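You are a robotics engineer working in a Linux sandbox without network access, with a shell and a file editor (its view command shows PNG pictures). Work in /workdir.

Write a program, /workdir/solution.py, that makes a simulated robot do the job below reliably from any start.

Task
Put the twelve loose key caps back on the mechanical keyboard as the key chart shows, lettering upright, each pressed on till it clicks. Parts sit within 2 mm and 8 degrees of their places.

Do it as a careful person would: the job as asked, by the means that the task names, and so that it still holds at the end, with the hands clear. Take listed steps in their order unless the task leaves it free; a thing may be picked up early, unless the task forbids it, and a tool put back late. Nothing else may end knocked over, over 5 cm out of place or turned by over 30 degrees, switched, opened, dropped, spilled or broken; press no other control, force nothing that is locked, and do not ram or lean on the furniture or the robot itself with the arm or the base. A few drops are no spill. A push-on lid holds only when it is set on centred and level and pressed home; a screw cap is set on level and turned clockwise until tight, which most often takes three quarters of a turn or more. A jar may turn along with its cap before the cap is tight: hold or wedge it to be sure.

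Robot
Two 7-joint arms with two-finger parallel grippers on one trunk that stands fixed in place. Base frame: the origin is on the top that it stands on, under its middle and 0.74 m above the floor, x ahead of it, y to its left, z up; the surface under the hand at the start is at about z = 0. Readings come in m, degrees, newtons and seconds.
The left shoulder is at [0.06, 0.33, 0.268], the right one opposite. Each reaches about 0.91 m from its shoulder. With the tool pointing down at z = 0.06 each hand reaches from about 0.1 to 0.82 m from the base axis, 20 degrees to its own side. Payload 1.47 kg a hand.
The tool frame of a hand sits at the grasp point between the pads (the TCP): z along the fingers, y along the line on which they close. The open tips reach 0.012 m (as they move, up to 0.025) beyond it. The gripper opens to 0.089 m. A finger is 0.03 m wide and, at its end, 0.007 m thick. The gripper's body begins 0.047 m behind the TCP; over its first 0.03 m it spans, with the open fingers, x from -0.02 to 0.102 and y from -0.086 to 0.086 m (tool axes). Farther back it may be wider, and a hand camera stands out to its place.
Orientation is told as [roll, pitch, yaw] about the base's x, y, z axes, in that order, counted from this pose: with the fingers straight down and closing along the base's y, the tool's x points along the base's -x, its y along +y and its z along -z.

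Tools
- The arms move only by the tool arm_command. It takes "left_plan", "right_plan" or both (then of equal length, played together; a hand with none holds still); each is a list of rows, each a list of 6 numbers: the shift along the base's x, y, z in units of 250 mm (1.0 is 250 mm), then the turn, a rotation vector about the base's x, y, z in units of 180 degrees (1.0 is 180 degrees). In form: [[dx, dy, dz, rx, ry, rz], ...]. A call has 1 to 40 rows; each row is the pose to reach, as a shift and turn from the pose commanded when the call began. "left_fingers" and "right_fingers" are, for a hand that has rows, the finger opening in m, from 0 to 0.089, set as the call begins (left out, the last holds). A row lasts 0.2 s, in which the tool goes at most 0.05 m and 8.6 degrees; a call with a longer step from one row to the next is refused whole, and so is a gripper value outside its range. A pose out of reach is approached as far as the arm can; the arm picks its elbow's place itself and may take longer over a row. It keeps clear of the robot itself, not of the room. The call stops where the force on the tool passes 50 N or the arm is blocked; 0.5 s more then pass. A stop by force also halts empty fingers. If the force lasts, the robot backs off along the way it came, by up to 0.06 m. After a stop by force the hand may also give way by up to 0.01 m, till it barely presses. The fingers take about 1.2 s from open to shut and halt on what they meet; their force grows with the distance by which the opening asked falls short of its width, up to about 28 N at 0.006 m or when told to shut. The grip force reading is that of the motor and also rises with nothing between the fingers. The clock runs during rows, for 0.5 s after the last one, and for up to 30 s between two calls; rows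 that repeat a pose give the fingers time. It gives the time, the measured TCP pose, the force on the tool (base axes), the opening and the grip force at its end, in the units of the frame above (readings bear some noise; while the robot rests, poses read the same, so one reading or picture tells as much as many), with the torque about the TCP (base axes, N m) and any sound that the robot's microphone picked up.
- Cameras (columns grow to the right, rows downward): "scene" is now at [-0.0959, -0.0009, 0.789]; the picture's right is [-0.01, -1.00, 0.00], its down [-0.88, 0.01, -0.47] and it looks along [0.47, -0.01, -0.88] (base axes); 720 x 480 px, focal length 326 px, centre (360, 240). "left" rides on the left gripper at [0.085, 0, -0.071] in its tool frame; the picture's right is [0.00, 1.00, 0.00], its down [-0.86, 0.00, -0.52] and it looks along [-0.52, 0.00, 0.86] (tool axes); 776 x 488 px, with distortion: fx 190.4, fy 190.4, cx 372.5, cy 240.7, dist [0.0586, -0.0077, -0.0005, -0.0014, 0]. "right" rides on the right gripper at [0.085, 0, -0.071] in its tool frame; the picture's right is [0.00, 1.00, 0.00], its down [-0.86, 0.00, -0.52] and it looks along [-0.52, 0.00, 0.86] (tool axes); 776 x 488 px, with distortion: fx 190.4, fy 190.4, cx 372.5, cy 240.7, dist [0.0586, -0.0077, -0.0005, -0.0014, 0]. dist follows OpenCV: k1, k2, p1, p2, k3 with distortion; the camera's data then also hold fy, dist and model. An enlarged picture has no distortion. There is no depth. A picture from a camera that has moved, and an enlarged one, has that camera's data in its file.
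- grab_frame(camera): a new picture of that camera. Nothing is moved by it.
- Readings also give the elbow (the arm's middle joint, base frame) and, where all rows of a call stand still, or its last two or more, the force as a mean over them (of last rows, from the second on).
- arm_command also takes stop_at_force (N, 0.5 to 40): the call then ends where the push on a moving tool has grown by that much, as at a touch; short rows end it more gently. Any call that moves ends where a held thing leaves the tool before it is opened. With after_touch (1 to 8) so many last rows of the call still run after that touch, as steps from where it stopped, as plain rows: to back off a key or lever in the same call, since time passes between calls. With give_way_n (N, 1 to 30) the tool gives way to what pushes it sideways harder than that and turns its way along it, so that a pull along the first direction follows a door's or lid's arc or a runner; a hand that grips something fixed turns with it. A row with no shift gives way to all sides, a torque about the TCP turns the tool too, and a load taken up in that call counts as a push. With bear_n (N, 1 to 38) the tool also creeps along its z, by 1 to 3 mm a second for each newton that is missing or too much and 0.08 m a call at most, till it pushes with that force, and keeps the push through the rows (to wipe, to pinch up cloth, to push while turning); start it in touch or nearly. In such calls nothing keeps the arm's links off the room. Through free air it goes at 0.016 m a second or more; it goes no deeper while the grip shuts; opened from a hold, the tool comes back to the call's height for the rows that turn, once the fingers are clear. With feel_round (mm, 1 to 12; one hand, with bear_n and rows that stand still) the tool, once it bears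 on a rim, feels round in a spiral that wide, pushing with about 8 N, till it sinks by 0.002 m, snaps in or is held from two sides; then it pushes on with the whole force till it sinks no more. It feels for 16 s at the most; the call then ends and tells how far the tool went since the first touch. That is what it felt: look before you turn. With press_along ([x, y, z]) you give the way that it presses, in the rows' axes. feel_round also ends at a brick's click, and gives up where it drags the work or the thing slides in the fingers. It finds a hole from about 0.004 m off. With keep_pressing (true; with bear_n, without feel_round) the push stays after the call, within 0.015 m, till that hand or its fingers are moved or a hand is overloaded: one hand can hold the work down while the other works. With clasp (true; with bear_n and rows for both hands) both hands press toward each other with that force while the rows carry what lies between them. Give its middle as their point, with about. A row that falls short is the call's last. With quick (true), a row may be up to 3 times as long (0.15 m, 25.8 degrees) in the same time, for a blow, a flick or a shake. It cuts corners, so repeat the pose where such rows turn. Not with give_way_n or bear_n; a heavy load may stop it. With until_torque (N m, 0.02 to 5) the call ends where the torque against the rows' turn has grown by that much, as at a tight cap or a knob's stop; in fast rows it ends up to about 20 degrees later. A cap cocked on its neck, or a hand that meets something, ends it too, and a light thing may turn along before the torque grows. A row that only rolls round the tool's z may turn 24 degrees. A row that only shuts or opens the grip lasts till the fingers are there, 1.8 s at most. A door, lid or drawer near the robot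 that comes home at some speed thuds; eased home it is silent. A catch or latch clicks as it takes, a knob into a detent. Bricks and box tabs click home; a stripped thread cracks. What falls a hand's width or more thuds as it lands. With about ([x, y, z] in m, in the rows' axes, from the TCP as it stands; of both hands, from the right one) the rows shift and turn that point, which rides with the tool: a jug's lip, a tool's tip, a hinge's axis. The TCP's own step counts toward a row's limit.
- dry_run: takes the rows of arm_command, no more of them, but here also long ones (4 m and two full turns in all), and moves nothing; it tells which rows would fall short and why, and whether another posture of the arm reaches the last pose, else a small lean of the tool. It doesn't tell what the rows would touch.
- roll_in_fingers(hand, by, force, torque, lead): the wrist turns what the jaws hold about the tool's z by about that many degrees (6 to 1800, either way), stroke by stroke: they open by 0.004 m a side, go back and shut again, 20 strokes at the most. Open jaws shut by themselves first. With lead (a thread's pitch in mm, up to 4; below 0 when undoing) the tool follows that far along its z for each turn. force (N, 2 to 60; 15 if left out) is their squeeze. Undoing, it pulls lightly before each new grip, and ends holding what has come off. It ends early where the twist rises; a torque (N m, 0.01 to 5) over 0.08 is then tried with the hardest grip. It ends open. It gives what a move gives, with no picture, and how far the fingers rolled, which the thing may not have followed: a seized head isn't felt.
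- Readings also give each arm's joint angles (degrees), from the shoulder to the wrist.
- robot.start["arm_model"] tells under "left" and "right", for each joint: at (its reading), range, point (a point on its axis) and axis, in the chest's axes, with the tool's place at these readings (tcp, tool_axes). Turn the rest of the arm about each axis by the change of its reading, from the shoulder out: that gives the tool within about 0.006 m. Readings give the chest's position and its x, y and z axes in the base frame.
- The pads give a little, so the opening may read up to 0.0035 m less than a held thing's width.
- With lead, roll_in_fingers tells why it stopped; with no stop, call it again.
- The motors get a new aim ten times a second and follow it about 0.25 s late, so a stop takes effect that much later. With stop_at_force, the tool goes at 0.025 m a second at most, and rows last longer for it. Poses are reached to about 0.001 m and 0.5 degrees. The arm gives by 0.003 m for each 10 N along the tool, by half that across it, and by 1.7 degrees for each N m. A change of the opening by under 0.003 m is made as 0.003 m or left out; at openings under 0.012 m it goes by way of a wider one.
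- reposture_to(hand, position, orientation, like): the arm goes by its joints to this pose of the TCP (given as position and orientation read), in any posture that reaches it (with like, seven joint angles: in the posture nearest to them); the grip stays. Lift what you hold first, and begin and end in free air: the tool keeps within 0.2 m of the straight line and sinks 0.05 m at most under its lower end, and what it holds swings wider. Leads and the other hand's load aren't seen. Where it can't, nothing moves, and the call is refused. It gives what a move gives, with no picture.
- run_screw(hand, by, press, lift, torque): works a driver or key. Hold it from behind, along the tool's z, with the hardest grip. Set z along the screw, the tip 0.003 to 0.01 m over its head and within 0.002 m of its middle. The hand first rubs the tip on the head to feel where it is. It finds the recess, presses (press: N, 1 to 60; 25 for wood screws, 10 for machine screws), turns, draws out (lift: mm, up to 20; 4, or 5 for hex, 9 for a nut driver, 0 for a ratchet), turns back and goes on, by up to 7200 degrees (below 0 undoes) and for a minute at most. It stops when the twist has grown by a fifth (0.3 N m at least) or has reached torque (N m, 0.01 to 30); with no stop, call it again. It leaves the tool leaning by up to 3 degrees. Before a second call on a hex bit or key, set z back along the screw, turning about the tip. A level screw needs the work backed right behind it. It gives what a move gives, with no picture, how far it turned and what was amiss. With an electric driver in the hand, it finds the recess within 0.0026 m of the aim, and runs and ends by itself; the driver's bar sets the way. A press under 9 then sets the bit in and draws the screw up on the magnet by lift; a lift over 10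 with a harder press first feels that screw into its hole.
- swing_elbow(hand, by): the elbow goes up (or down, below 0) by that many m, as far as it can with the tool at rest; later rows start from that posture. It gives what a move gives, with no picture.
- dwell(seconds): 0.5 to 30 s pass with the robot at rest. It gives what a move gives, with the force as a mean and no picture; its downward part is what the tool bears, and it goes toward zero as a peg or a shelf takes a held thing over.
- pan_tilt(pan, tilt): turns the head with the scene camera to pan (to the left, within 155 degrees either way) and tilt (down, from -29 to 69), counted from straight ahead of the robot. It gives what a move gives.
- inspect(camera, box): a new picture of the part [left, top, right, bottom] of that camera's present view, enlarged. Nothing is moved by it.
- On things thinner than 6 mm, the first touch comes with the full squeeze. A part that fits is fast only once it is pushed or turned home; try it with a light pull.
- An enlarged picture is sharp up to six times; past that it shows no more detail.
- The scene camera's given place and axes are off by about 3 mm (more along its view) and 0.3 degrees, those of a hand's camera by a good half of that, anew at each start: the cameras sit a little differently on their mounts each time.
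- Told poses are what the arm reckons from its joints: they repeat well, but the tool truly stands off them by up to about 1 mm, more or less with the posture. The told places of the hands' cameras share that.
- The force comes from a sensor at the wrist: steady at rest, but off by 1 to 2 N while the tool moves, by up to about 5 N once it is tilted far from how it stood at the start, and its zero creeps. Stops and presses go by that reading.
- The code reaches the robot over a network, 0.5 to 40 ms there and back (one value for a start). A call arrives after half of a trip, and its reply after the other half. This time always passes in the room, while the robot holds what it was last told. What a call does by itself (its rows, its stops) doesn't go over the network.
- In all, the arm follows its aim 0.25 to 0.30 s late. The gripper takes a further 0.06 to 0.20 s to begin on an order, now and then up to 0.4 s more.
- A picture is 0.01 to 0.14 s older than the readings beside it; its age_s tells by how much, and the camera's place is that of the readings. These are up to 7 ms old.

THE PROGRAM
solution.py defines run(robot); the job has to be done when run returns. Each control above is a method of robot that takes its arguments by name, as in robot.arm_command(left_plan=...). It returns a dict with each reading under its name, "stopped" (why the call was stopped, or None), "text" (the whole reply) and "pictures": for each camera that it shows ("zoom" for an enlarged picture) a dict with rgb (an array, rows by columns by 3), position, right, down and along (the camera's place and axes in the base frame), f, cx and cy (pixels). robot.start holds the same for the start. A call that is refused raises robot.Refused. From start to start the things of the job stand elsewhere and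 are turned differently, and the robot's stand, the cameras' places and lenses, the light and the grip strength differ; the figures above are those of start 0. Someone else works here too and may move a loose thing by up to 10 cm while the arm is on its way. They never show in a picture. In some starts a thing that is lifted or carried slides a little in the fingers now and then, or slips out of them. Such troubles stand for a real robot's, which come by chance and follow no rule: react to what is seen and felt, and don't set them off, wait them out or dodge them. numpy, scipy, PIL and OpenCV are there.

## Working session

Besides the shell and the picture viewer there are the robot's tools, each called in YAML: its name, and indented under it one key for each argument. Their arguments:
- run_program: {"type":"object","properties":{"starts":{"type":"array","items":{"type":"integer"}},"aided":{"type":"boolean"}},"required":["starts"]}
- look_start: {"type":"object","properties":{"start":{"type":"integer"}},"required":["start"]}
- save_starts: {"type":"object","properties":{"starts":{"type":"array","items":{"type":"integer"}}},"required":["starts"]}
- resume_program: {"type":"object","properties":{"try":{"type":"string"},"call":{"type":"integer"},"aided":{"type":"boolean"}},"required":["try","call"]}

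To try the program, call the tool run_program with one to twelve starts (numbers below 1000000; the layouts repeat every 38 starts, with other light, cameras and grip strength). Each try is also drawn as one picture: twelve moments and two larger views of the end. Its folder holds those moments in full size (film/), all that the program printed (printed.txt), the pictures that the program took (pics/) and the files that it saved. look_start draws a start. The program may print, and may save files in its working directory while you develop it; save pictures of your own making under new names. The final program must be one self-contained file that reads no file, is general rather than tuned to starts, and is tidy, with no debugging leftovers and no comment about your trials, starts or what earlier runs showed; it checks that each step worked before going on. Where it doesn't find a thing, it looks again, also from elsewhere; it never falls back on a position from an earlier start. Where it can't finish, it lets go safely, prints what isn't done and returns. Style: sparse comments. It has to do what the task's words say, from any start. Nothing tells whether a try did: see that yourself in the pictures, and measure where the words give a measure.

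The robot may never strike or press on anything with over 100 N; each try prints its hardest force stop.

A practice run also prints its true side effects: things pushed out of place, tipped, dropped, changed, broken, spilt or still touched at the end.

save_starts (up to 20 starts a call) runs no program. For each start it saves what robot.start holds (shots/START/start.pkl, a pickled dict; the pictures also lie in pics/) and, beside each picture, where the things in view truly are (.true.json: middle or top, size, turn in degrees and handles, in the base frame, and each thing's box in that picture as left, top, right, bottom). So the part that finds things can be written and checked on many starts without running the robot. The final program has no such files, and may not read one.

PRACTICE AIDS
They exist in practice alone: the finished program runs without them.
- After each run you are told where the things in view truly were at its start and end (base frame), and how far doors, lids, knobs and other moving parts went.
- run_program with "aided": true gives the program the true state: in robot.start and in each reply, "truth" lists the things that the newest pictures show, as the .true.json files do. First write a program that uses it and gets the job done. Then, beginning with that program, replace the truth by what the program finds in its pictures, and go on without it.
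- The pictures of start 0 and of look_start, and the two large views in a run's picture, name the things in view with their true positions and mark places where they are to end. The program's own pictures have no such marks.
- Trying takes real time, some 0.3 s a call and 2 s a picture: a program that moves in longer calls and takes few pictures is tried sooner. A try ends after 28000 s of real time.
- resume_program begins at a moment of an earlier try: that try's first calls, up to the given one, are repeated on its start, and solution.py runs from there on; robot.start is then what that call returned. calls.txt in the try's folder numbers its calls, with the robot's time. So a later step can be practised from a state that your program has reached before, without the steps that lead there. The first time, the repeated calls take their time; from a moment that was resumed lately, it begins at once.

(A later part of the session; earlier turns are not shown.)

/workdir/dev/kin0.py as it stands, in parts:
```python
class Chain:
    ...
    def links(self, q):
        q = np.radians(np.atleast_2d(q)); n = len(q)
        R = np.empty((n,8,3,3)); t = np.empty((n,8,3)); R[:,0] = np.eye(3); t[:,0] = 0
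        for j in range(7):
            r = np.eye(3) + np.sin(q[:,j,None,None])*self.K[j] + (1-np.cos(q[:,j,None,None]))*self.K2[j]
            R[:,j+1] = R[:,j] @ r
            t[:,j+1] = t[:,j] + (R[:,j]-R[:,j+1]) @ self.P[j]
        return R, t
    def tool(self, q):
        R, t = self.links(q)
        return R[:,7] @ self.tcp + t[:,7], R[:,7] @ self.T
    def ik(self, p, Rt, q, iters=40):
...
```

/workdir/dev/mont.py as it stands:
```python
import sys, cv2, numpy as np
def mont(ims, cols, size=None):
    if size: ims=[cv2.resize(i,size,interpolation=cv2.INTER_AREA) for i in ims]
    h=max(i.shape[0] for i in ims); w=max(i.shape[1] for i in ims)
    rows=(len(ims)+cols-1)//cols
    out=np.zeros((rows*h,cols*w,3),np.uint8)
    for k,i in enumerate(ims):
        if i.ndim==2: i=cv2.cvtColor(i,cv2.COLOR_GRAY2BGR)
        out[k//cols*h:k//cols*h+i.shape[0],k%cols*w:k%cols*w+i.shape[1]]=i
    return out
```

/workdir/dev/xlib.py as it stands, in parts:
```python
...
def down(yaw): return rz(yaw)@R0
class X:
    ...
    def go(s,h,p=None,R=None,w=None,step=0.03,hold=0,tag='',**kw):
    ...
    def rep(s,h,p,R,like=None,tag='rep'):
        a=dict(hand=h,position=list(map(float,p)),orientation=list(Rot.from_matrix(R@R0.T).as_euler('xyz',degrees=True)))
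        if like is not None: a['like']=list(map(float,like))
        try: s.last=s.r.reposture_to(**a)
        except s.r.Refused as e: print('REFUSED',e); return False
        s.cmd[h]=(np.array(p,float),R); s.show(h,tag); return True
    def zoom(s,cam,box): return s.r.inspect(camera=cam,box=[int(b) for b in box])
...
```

View /workdir/dev/a.png

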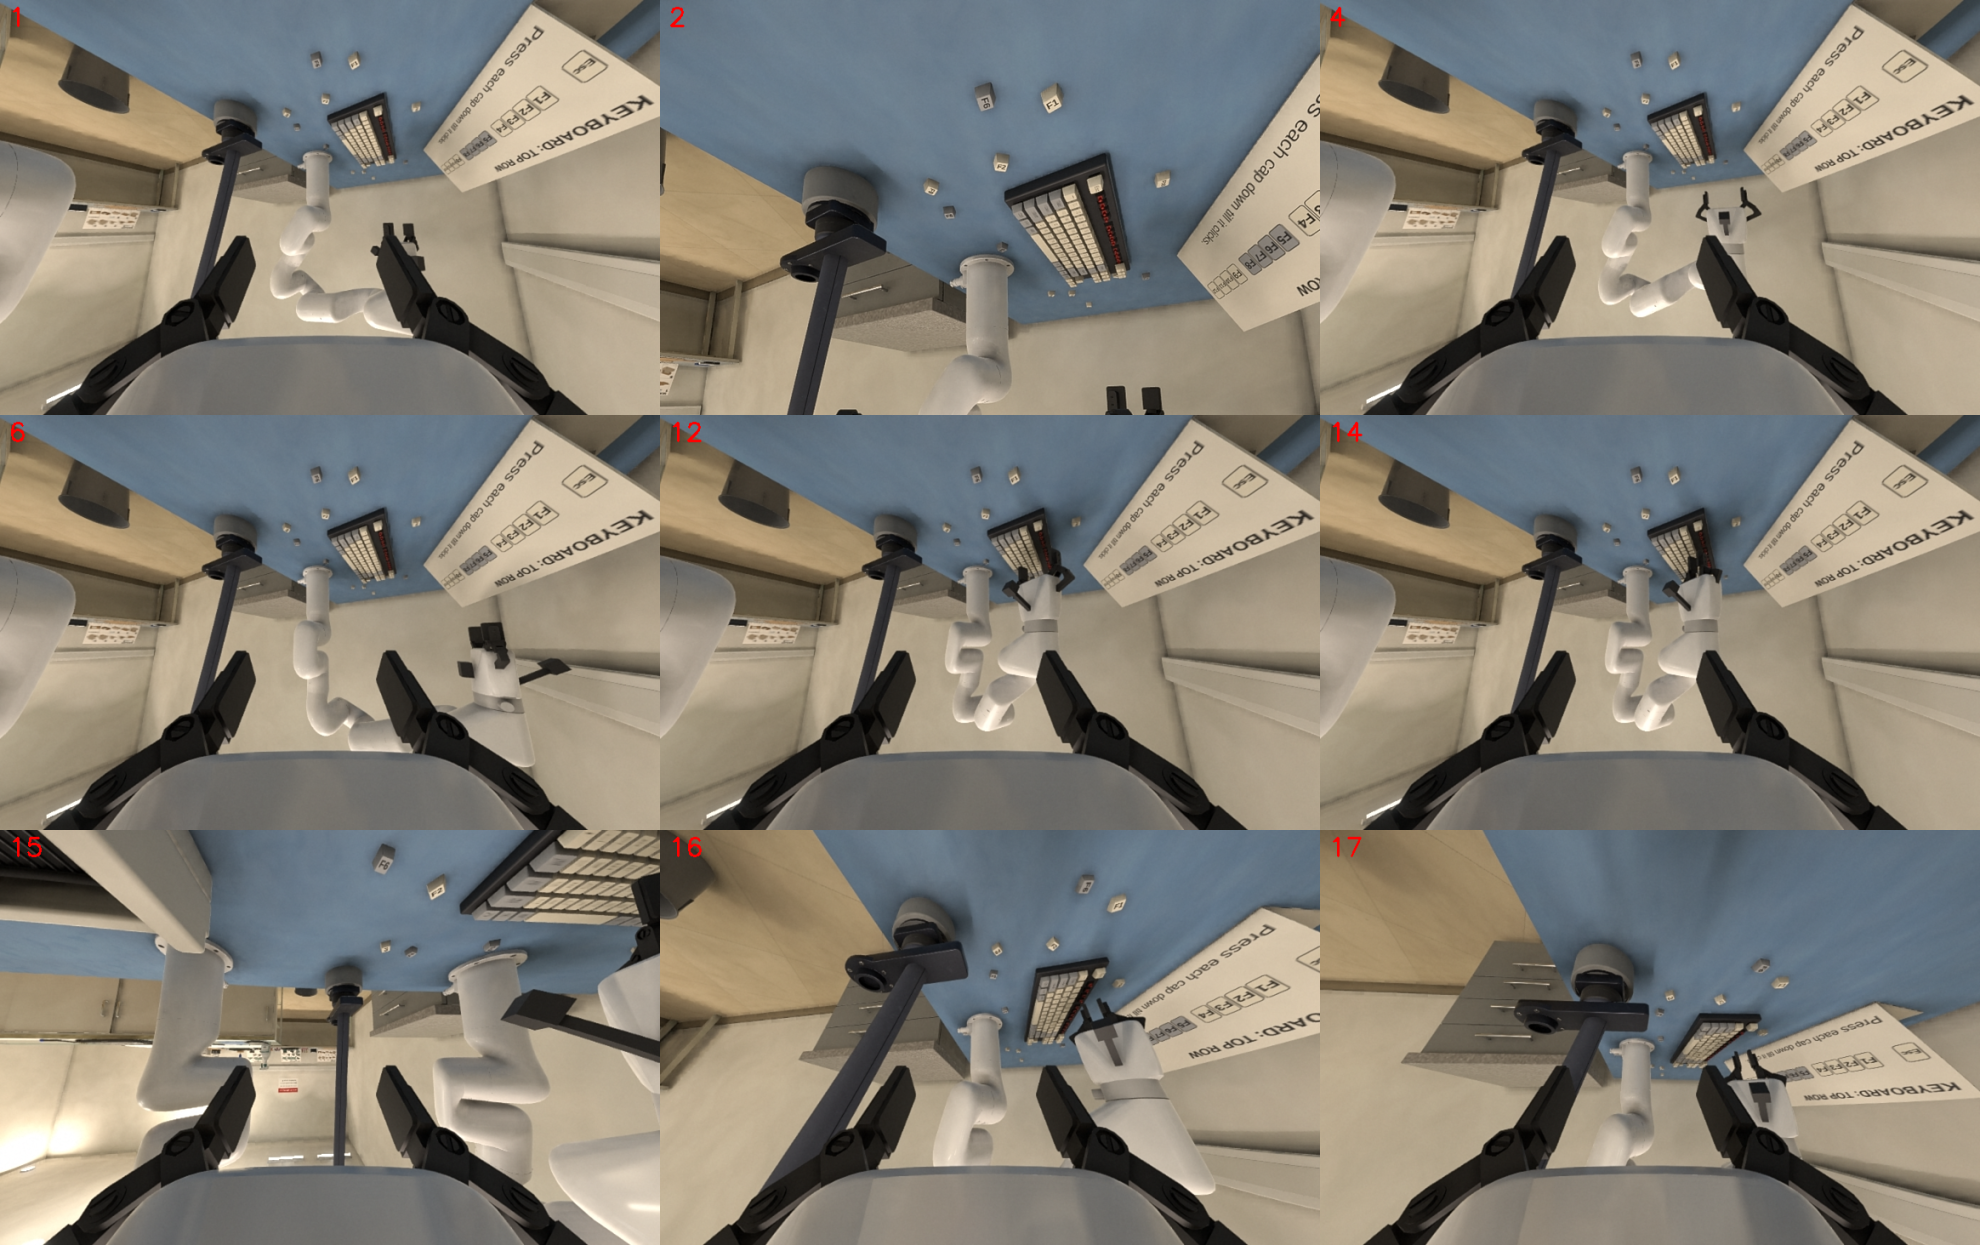

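```bash
cd /workdir/dev; cat > e5.py <<'E'
def aim(z,up):
    z=np.array(z,float); z/=np.linalg.norm(z); xx=np.array(up,float); xx-=z*(xx@z); xx/=np.linalg.norm(xx)
    return np.c_[xx,np.cross(z,xx),z]
def run(robot):
    x=X(robot); st=robot.start
    C={h:Chain(st['arm_model'][h],np.array(st['chest position'])) for h in('left','right')}
    log=[]
    def toq(h,q):
        p,R=C[h].tool(q); return x.rep(h,p[0],R[0],like=q)
    def nat(h,p,R):
        c=C[h]; az=np.degrees(np.arctan2(p[1]-c.P[0,1],p[0]-c.P[0,0]))
        seeds=np.array([[az+d,-10,0,130,b,60,a] for a in(-120,0,120) for b in (-60,0,60) for d in(-30,0,30)])*c.sign
        q,e=c.ik(np.array(p),R,seeds); i=np.argmin(e+1e-5*np.abs(q[:,2]))
        return q[i]
    def snap(cam,box=None):
        r=robot.grab_frame(camera=cam) if box is None else x.zoom(cam,box)
        log.append(dict(pic=list(r['pictures'].values())[0],**{k:x.last[k] for k in('left_joint angles','right_joint angles','left_width','right_width')}))
    x.last=robot.pan_tilt(pan=-50,tilt=35)
    toq('left',nat('left',[0.42,0.05,0.42],aim([-0.25,-1,-0.1],[1,0,0])))
    for q in ([0,0,0,100,0,80,0],[-40,0,0,100,0,80,90],[-90,-10,0,110,0,80,0],[45,-50,0,150,0,80,0],[20,-50,90,150,0,0,0]):
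        toq('right',np.array(q,float)); snap('scene'); snap('left')
    x.go('right',w=0.03,hold=6)
    toq('left',nat('left',[0.42,0.03,0.27],aim([0,-1,0],[0,0,1])))
    for a in (0,90,135,-45):
        toq('right',nat('right',[0.42,-0.3,0.25],down(a))); snap('left',[230,0,520,280]); snap('scene')
    pickle.dump(log,open('log.pkl','wb'))
E
cat xlib.py kin0.py e5.py > ../solution.py
```

```text
(no output)
```

run_program:
  starts: [13]
  aided: true

```text
start 13: the program ran to its end; ended at 39 s after 31 calls; force stops 0; side effects: none; picture: runs/010_start13/film.png
truly, at the start (base frame, m): key cap middle [0.275, -0.038, 0.006], turned 36.0 degrees; key cap middle [0.308, -0.126, 0.006], turned -93.0 degrees; key cap middle [0.216, -0.755, 0.006], turned 32.0 degrees; key cap middle [0.125, -0.625, 0.006], turned 50.0 degrees; key cap middle [0.084, -0.446, 0.006], turned -93.0 degrees; key cap middle [0.365, -0.044, 0.006], turned -3.0 degrees; key cap middle [0.341, -0.65, 0.006], turned -79.0 degrees; key cap middle [0.178, -0.219, 0.006], turned -19.0 degrees; key cap middle [0.148, -0.039, 0.006], turned -129.0 degrees; key cap middle [0.404, -0.22, 0.006], turned 21.0 degrees; key cap middle [0.441, -0.685, 0.006], turned 29.0 degrees; key cap middle [0.39, -0.301, 0.006], turned -113.0 degrees; colour ink cartridge middle [0.321, 0.299, 0.11], turned -90.0 degrees; black ink cartridge middle [0.321, 0.326, 0.11], turned -90.0 degrees; clogged print head middle [0.316, 0.31, 0.095], turned -90.0 degrees; inkjet printer middle [0.34, 0.31, 0.063], turned -90.0 degrees
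truly, at the end (base frame, m): key cap middle [0.275, -0.038, 0.006], turned 36.0 degrees; key cap middle [0.308, -0.126, 0.006], turned -93.0 degrees; key cap middle [0.216, -0.755, 0.006], turned 32.0 degrees; key cap middle [0.125, -0.625, 0.006], turned 50.0 degrees; key cap middle [0.084, -0.446, 0.006], turned -93.0 degrees; key cap middle [0.365, -0.044, 0.006], turned -3.0 degrees; key cap middle [0.341, -0.65, 0.006], turned -79.0 degrees; key cap middle [0.178, -0.219, 0.006], turned -19.0 degrees; key cap middle [0.148, -0.039, 0.006], turned -129.0 degrees; key cap middle [0.404, -0.22, 0.006], turned 21.0 degrees; key cap middle [0.441, -0.685, 0.006], turned 29.0 degrees; key cap middle [0.39, -0.301, 0.006], turned -113.0 degrees; key chart middle [0.542, -0.359, 0.089], turned -98.0 degrees; mechanical keyboard middle [0.28, -0.4, 0.018], turned -90.0 degrees; inkjet printer middle [0.34, 0.31, 0.063], turned -90.0 degrees
rep t 4.3 [0.4205, 0.05, 0.4202] [84.6, -1.5, 166.1] F [-0.1, 0.1, 0.0] w 0.0888 0.0 q [11.6, -7.4, -6.5, 124.3, 80.3, 95.0, -26.2] {}
rep t 7.6 [0.5392, -0.331, 0.3312] [0.0, 0.1, 179.9] F [0.1, 0.0, 0.2] w 0.0888 0.1 q [-10.7, -0.1, 10.6, 100.1, 0.0, 79.9, 0.0] {}
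rep t 10.9 [0.4271, -0.6378, 0.3304] [0.2, 0.0, 50.2] F [-0.1, 0.2, 0.1] w 0.0888 0.1 q [-29.5, 0.1, -10.5, 99.9, 0.0, 80.1, 89.8] {}
rep t 13.5 [0.0601, -0.7568, 0.3361] [0.0, -0.1, 90.2] F [-0.1, 0.2, -0.2] w 0.0888 0.1 q [-86.5, -10.0, -3.1, 109.9, -0.6, 80.3, 0.4] {}
rep t 16.9 [0.227, -0.1625, 0.2666] [0.0, -0.1, -134.9] F [0.0, 0.2, 0.2] w 0.0888 0.0 q [43.9, -49.7, 0.9, 149.9, 0.6, 80.0, -0.7] {}
REFUSED it found no way there; nothing moved
 t 19.7 [0.2269, -0.1625, 0.2665] [0.1, -0.1, -134.9] F [0.1, 0.0, -0.1] w 0.0296 0.1 q [43.9, -49.8, 0.9, 149.9, 0.6, 80.0, -0.7] {}
solution.py:109: UserWarning: Gimbal lock detected. Setting third angle to zero since it is not possible to uniquely determine all angles.
  toq('left',nat('left',[0.42,0.03,0.27],aim([0,-1,0],[0,0,1])))
rep t 22.8 [0.4198, 0.0301, 0.2695] [15.3, 90.0, 105.4] F [0.0, 0.1, 0.7] w 0.0888 0.1 q [13.6, 0.1, -4.0, 143.4, 97.8, 84.1, -143.9] {}
rep t 26.9 [0.4204, -0.2995, 0.2497] [0.0, 0.0, 0.1] F [-0.4, 0.1, 0.1] w 0.0296 0.0 q [12.1, -21.9, -6.5, 134.8, -2.6, 67.0, -173.0] {}
rep t 33.0 [0.4204, -0.2996, 0.2498] [-0.2, -0.1, 89.9] F [0.0, 0.1, -0.2] w 0.0296 0.0 q [6.8, -21.9, -1.8, 135.0, -0.7, 66.7, 95.5] {}
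rep t 34.7 [0.4198, -0.2995, 0.2503] [-0.1, -0.1, 135.1] F [0.0, 0.0, -0.3] w 0.0296 0.1 q [4.6, -21.9, 0.2, 134.9, 0.2, 67.0, 49.6] {}
rep t 39.0 [0.4203, -0.2997, 0.2498] [0.1, 0.0, -45.2] F [-0.2, -0.1, -0.1] w 0.0296 0.1 q [7.8, -21.9, -2.6, 135.0, -1.1, 66.8, -129.1] {}
```

```bash
cd /workdir/dev; cat > body0.py <<'E'
# link, from, to, radius  (arm stretched upward, from the shoulder)
LINKS=[
 (0,(0,0,-0.25),(0,0,-0.13),0.048),
 (1,(0,0,-0.10),(0,0.0,-0.07),0.048),(1,(0,0.01,-0.06),(0,0.055,0.0),0.048),
 (2,(0,-0.02,0),(0,0.06,0.0),0.048),(2,(0,0.06,0.03),(0,0.02,0.12),0.045),(2,(0,0,0.13),(0,0,0.18),0.045),
 (3,(0,0,0.19),(0.0,0,0.21),0.045),(3,(0.01,-0.01,0.23),(0.0525,-0.04,0.293),0.045),
 (4,(0.0525,0.0,0.293),(0.0525,-0.05,0.293),0.045),(4,(0.04,-0.05,0.31),(-0.025,-0.01,0.40),0.04),(4,(-0.025,0,0.41),(-0.025,0,0.46),0.04),
 (5,(-0.025,0,0.47),(-0.025,0,0.52),0.04),(5,(-0.025,-0.01,0.53),(-0.025,-0.05,0.635),0.03),
 (6,(-0.025,0,0.635),(-0.10,0,0.635),0.04),(6,(-0.10,0,0.635),(-0.10,0,0.70),0.04),
]
E
cat > ov.py <<'E'
import sys,pickle,numpy as np,cv2
from scipy.spatial.transform import Rotation as Rot
from mont import mont
exec(open('kin0.py').read()); exec(open('body0.py').read())
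st=pickle.load(open('../shots/13/start.pkl','rb'))
C={h:Chain(st['arm_model'][h],np.array(st['chest position'])) for h in('left','right')}
def proj(p,X):
    d=np.atleast_2d(X)-p['position']; z=d@p['along']; a=d@p['right']/z; b=d@p['down']/z
    return np.c_[a*p['f']+p['cx'],b*p['f']+p['cy']],z
def undist(p):
    im=p['rgb'][:,:,::-1].copy()
    if 'dist' in p:
        K=np.array([[p['f'],0,p['cx']],[0,p['f'],p['cy']],[0,0,1]]); im=cv2.undistort(im,K,np.array(p['dist']))
    return im
COL=[(0,0,0),(0,0,255),(0,160,0),(255,0,0),(0,140,255),(200,0,200),(160,160,0),(0,0,255)]
from scipy.spatial import ConvexHull
U=np.random.default_rng(0).normal(size=(600,3));U/=np.linalg.norm(U,axis=1,keepdims=True)
def draw(l,S=2,h='right',extra=[]):
    p=l['pic']; im=cv2.resize(undist(p),None,fx=S,fy=S,interpolation=cv2.INTER_CUBIC)
    c=C[h]; R,t=c.links(l[h+'_joint angles']); allp=[]
    for k in range(8):
        m=np.zeros(im.shape[:2],np.uint8)
        for j,a,b,r in LINKS:
            if j!=k: continue
            if j==7: W=(np.array([a,b])@c.T.T+c.tcp)@R[0,j].T+t[0,j]
            else: W=(np.array([a,b])+c.P[0])@R[0,j].T+t[0,j]
            uv,z=proj(p,np.r_[W[0]+U*r,W[1]+U*r])
            if z.min()<0.02: continue
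            cv2.fillConvexPoly(m,cv2.convexHull((uv*S).astype(np.int32)),1); allp.append(uv*S)
        cs,_=cv2.findContours(m,cv2.RETR_LIST,cv2.CHAIN_APPROX_NONE); cv2.drawContours(im,cs,-1,COL[k],1)
    a=np.concatenate(allp); lo=np.maximum(a.min(0)-40,0).astype(int); hi=(a.max(0)+40).astype(int)
    return im[lo[1]:hi[1],lo[0]:hi[0]]
def fit(im,w,h):
    s=min(w/im.shape[1],h/im.shape[0]); return cv2.resize(im,None,fx=s,fy=s,interpolation=cv2.INTER_AREA)
if __name__=='__main__':
    L=pickle.load(open(sys.argv[1],'rb'))
    cv2.imwrite('a.png',mont([fit(draw(L[int(i)]),660,600) for i in sys.argv[2:]],3))
E
cat ../runs/010_start13/printed.txt | cut -c1-200; python3 ov.py ../runs/010_start13/log.pkl 1 3 5 7 9 2
```

```text
rep t 4.3 [0.4205, 0.05, 0.4202] [84.6, -1.5, 166.1] F [-0.1, 0.1, 0.0] w 0.0888 0.0 q [11.6, -7.4, -6.5, 124.3, 80.3, 95.0, -26.2] {}
rep t 7.6 [0.5392, -0.331, 0.3312] [0.0, 0.1, 179.9] F [0.1, 0.0, 0.2] w 0.0888 0.1 q [-10.7, -0.1, 10.6, 100.1, 0.0, 79.9, 0.0] {}
rep t 10.9 [0.4271, -0.6378, 0.3304] [0.2, 0.0, 50.2] F [-0.1, 0.2, 0.1] w 0.0888 0.1 q [-29.5, 0.1, -10.5, 99.9, 0.0, 80.1, 89.8] {}
rep t 13.5 [0.0601, -0.7568, 0.3361] [0.0, -0.1, 90.2] F [-0.1, 0.2, -0.2] w 0.0888 0.1 q [-86.5, -10.0, -3.1, 109.9, -0.6, 80.3, 0.4] {}
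rep t 16.9 [0.227, -0.1625, 0.2666] [0.0, -0.1, -134.9] F [0.0, 0.2, 0.2] w 0.0888 0.0 q [43.9, -49.7, 0.9, 149.9, 0.6, 80.0, -0.7] {}
REFUSED it found no way there; nothing moved
 t 19.7 [0.2269, -0.1625, 0.2665] [0.1, -0.1, -134.9] F [0.1, 0.0, -0.1] w 0.0296 0.1 q [43.9, -49.8, 0.9, 149.9, 0.6, 80.0, -0.7] {}
solution.py:109: UserWarning: Gimbal lock detected. Setting third angle to zero since it is not possible to uniquely determine all angles.
  toq('left',nat('left',[0.42,0.03,0.27],aim([0,-1,0],[0,0,1])))
rep t 22.8 [0.4198, 0.0301, 0.2695] [15.3, 90.0, 105.4] F [0.0, 0.1, 0.7] w 0.0888 0.1 q [13.6, 0.1, -4.0, 143.4, 97.8, 84.1, -143.9] {}
rep t 26.9 [0.4204, -0.2995, 0.2497] [0.0, 0.0, 0.1] F [-0.4, 0.1, 0.1] w 0.0296 0.0 q [12.1, -21.9, -6.5, 134.8, -2.6, 67.0, -173.0] {}
rep t 33.0 [0.4204, -0.2996, 0.2498] [-0.2, -0.1, 89.9] F [0.0, 0.1, -0.2] w 0.0296 0.0 q [6.8, -21.9, -1.8, 135.0, -0.7, 66.7, 95.5] {}
rep t 34.7 [0.4198, -0.2995, 0.2503] [-0.1, -0.1, 135.1] F [0.0, 0.0, -0.3] w 0.0296 0.1 q [4.6, -21.9, 0.2, 134.9, 0.2, 67.0, 49.6] {}
rep t 39.0 [0.4203, -0.2997, 0.2498] [0.1, 0.0, -45.2] F [-0.2, -0.1, -0.1] w 0.0296 0.1 q [7.8, -21.9, -2.6, 135.0, -1.1, 66.8, -129.1] {}
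```

View /workdir/dev/a.png

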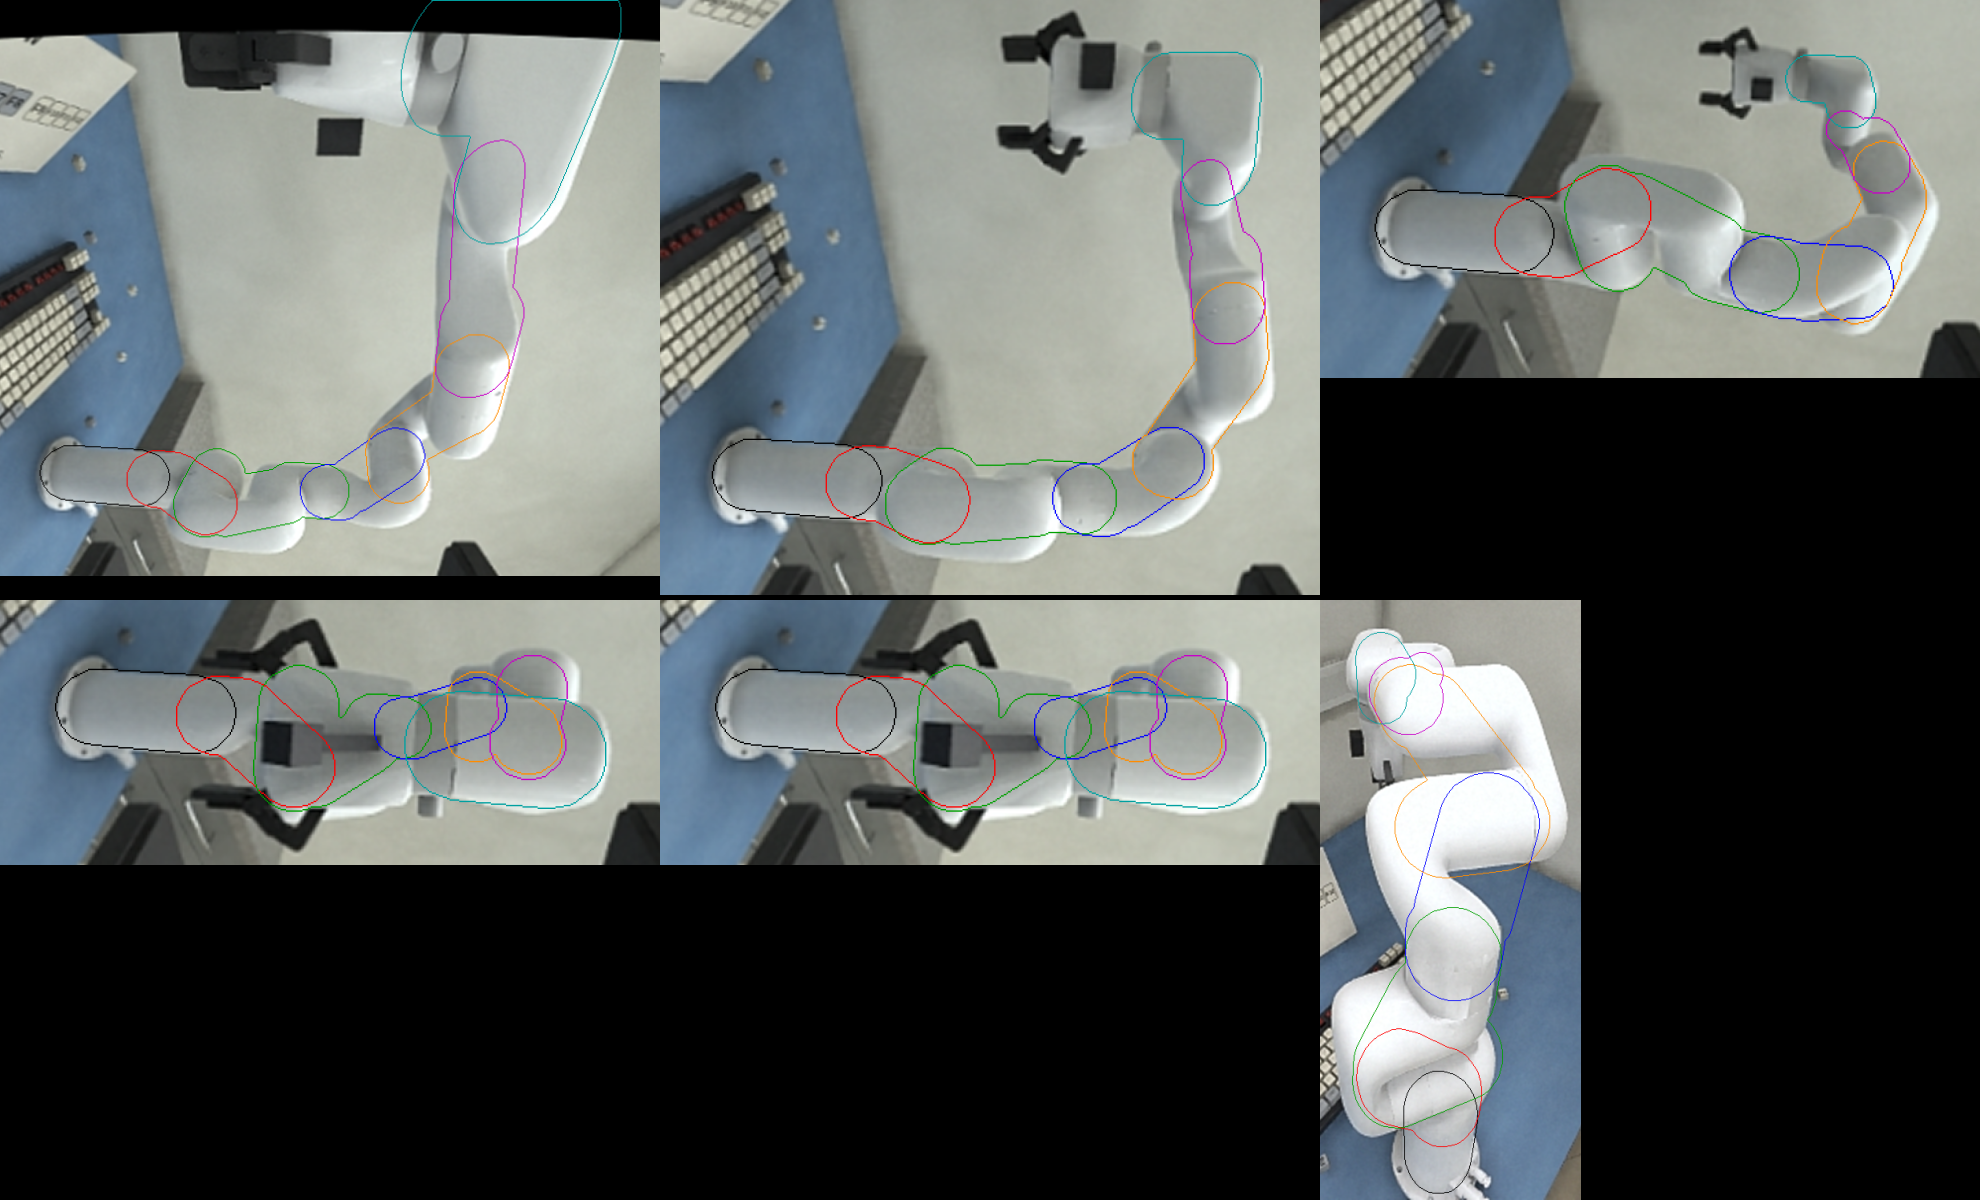

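```bash
cd /workdir/dev; cat > ov2.py <<'E'
from ov import *
L=pickle.load(open('../runs/010_start13/log.pkl','rb'))
ims=[]
for i in (10,12,14,16):
    l=L[i];p=l['pic'];c=C['right'];pos,R=c.tool(l['right_joint angles']);pos=pos[0];R=R[0]
    # plane through the tool axis facing the camera
    n=p['position']-pos
    ax=0 if abs(n@R[:,1])>abs(n@R[:,0]) else 1
    u=np.arange(-.13,.13,.0005);v=np.arange(-.30,.04,.0005)
    UU,VV=np.meshgrid(u,v); W=pos+UU[...,None]*R[:,ax]+VV[...,None]*R[:,2]
    uv,z=proj(p,W.reshape(-1,3)); im=cv2.remap(undist(p),uv.reshape(*UU.shape,2).astype(np.float32),None,cv2.INTER_LINEAR)
    for a in np.arange(-.12,.13,.02):
        cv2.line(im,(int((a+.13)*2000),0),(int((a+.13)*2000),700),(0,0,255) if abs(a)<1e-6 else (0,200,200),1); cv2.putText(im,str(round(a*100)),(int((a+.13)*2000),12),0,.4,(255,0,0))
    for a in np.arange(-.28,.04,.02):
        cv2.line(im,(0,int((a+.3)*2000)),(600,int((a+.3)*2000)),(0,0,255) if abs(a)<1e-6 else (0,200,200),1); cv2.putText(im,str(round(a*100)),(0,int((a+.3)*2000)),0,.4,(255,0,0))
    cv2.putText(im,'xy'[ax]+str(np.round(R.T@n,2)),(40,40),0,.6,(0,0,255),2); ims.append(im)
cv2.imwrite('a.png',mont(ims,4))
E
python3 ov2.py
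```

```text
(no output)
```

View /workdir/dev/a.png

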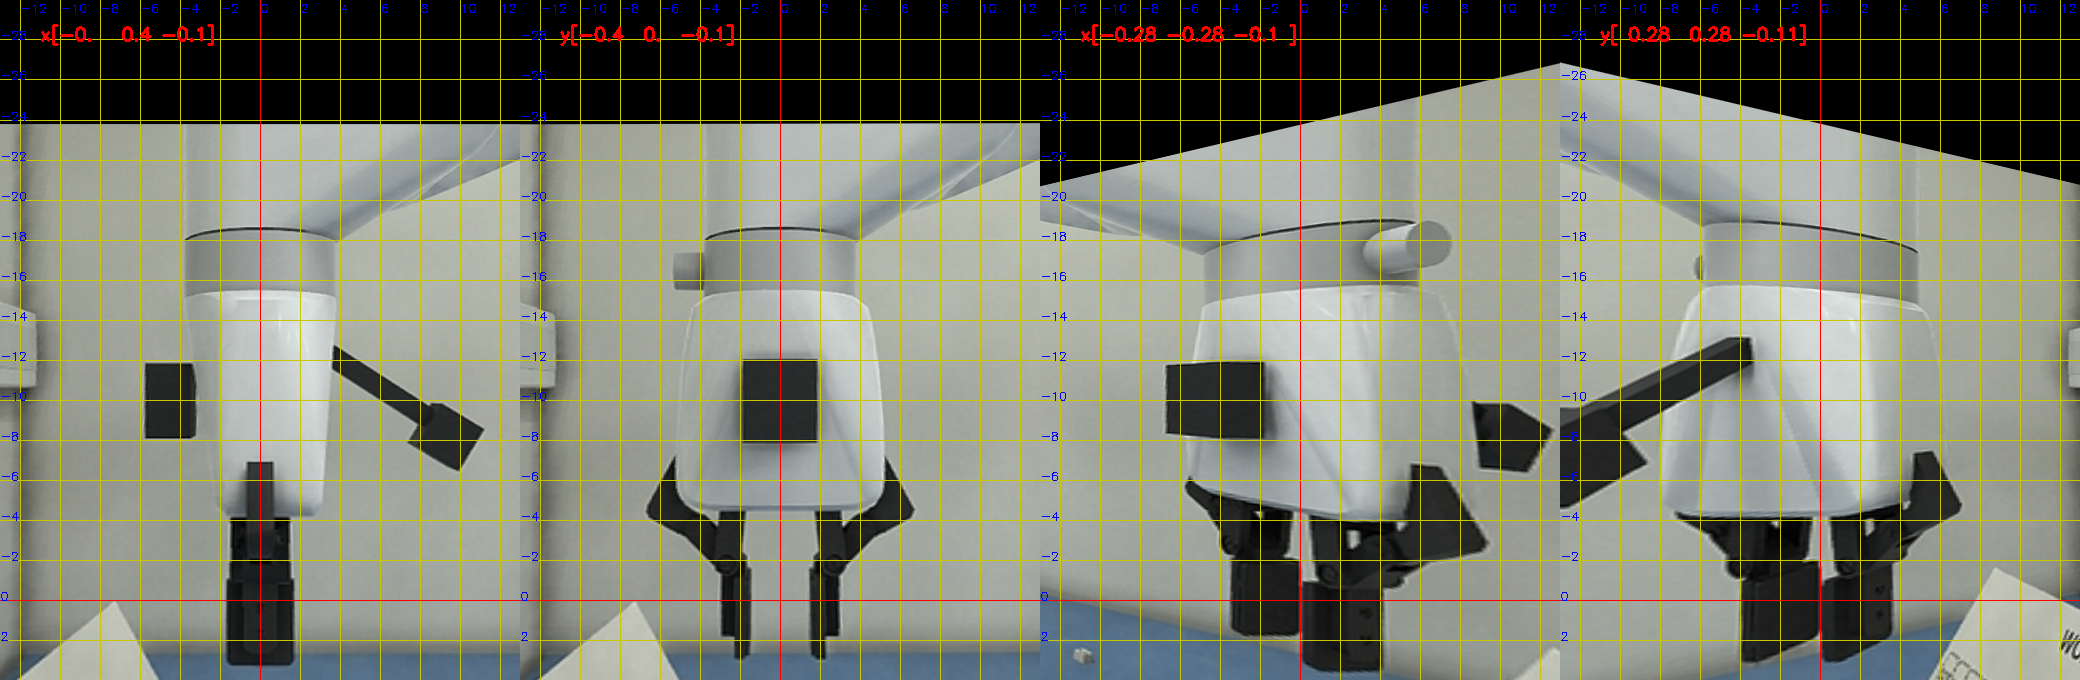

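```bash
cd /workdir/dev; cat > body0.py <<'E'
LINKS=[
 (0,(0,0,-0.25),(0,0,-0.06),0.047),
 (1,(0,-0.012,0),(0,0.03,0.0),0.05),
 (2,(0,0.092,-0.008),(0,0.092,0.115),0.042),(2,(0,0.06,0.115),(0,0.0,0.115),0.046),(2,(0,0,0.115),(0,0,0.19),0.044),
 (3,(0,0,0.19),(0.03,0.03,0.285),0.042),(3,(0.0525,0.025,0.293),(0.0525,-0.04,0.293),0.046),
 (4,(0.0525,-0.082,0.293),(-0.025,-0.082,0.355),0.038),(4,(-0.025,-0.06,0.355),(-0.025,0,0.355),0.042),(4,(-0.025,0,0.355),(-0.025,0,0.48),0.042),
 (5,(-0.025,0,0.48),(-0.025,-0.01,0.52),0.04),(5,(-0.025,-0.035,0.53),(-0.025,-0.052,0.635),0.031),
 (6,(-0.025,0.008,0.635),(-0.102,0.008,0.635),0.043),(6,(-0.04,0,0.65),(-0.101,0,0.69),0.036),(6,(-0.101,0,0.64),(-0.101,0,0.715),0.038),
]
def gripper(w):
    h=w/2; e=0.025-(0.055-np.sqrt(0.055**2-(h-0.009)**2))
    L=[((0.005,-0.028,-0.07),(0.005,0.028,-0.07),0.025),((0.002,-0.022,-0.098),(0.002,0.022,-0.098),0.03),((0,-0.012,-0.127),(0,0.012,-0.127),0.036),
       ((-0.011,-0.04,-0.055),(-0.011,0.04,-0.055),0.01),((0.021,-0.04,-0.055),(0.021,0.04,-0.055),0.01),
       ((0,-0.045,-0.165),(0,-0.045,-0.165),0.012),((0.092,0,-0.082),(0.092,0,-0.082),0.022),((0.04,0,-0.12),(0.075,0,-0.098),0.009)]
    for s in(-1,1):
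        k=(0,s*(0.05+0.33*w),-0.045)
        L+=[((-0.0125,s*(h+0.0035),e-0.0035),(0.0125,s*(h+0.0035),e-0.0035),0.0035),
            ((-0.01,s*(h+0.007),e-0.018),(0.01,s*(h+0.007),e-0.018),0.007),
            ((-0.01,s*(h+0.007),e-0.031),(0.01,s*(h+0.007),e-0.031),0.007),
            ((-0.008,s*(h+0.009),e-0.046),(0.008,s*(h+0.009),e-0.046),0.01),
            ((0,s*(h+0.02),e-0.052),k,0.007),(k,(0,s*0.05,-0.066),0.007),
            ((-0.045,s*0.007,-0.091),(-0.045,s*0.007,-0.107),0.014)]
    return [(7,)+x for x in L]
MAST=[((0,0,0.0),(0,0,0.01),0.055),((0,0,0.05),(0,0,0.09),0.04),((-0.075,-0.013,0.113),(0.07,-0.013,0.113),0.017),((-0.075,0.013,0.113),(0.07,0.013,0.113),0.017),((0,0,0.12),(-0.1,0,0.75),0.025)]
E
python3 - <<'E'
s=open('ov.py').read()
s=s.replace("for j,a,b,r in LINKS:","for j,a,b,r in LINKS+gripper(l[h+'_width'])+[(0,np.array(a)-c.P[0],np.array(b)-c.P[0],r) for a,b,r in (MAST if mast else [])]:").replace("extra=[]","mast=False")
s=s.replace("L=pickle.load(open(sys.argv[1],'rb'))","L=pickle.load(open('../runs/010_start13/log.pkl','rb'));M=pickle.load(open('../runs/009_start26/log.pkl','rb'))")
s=s.replace("[fit(draw(L[int(i)]),660,600) for i in sys.argv[2:]]","[fit(draw(L[int(i)]),660,420) for i in (1,5,2,10,12)]+[fit(draw(M[i],mast=True),660,420) for i in (2,15,16,17)]")
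open('ov.py','w').write(s)
E
python3 ov.py
```

```text
(no output)
```

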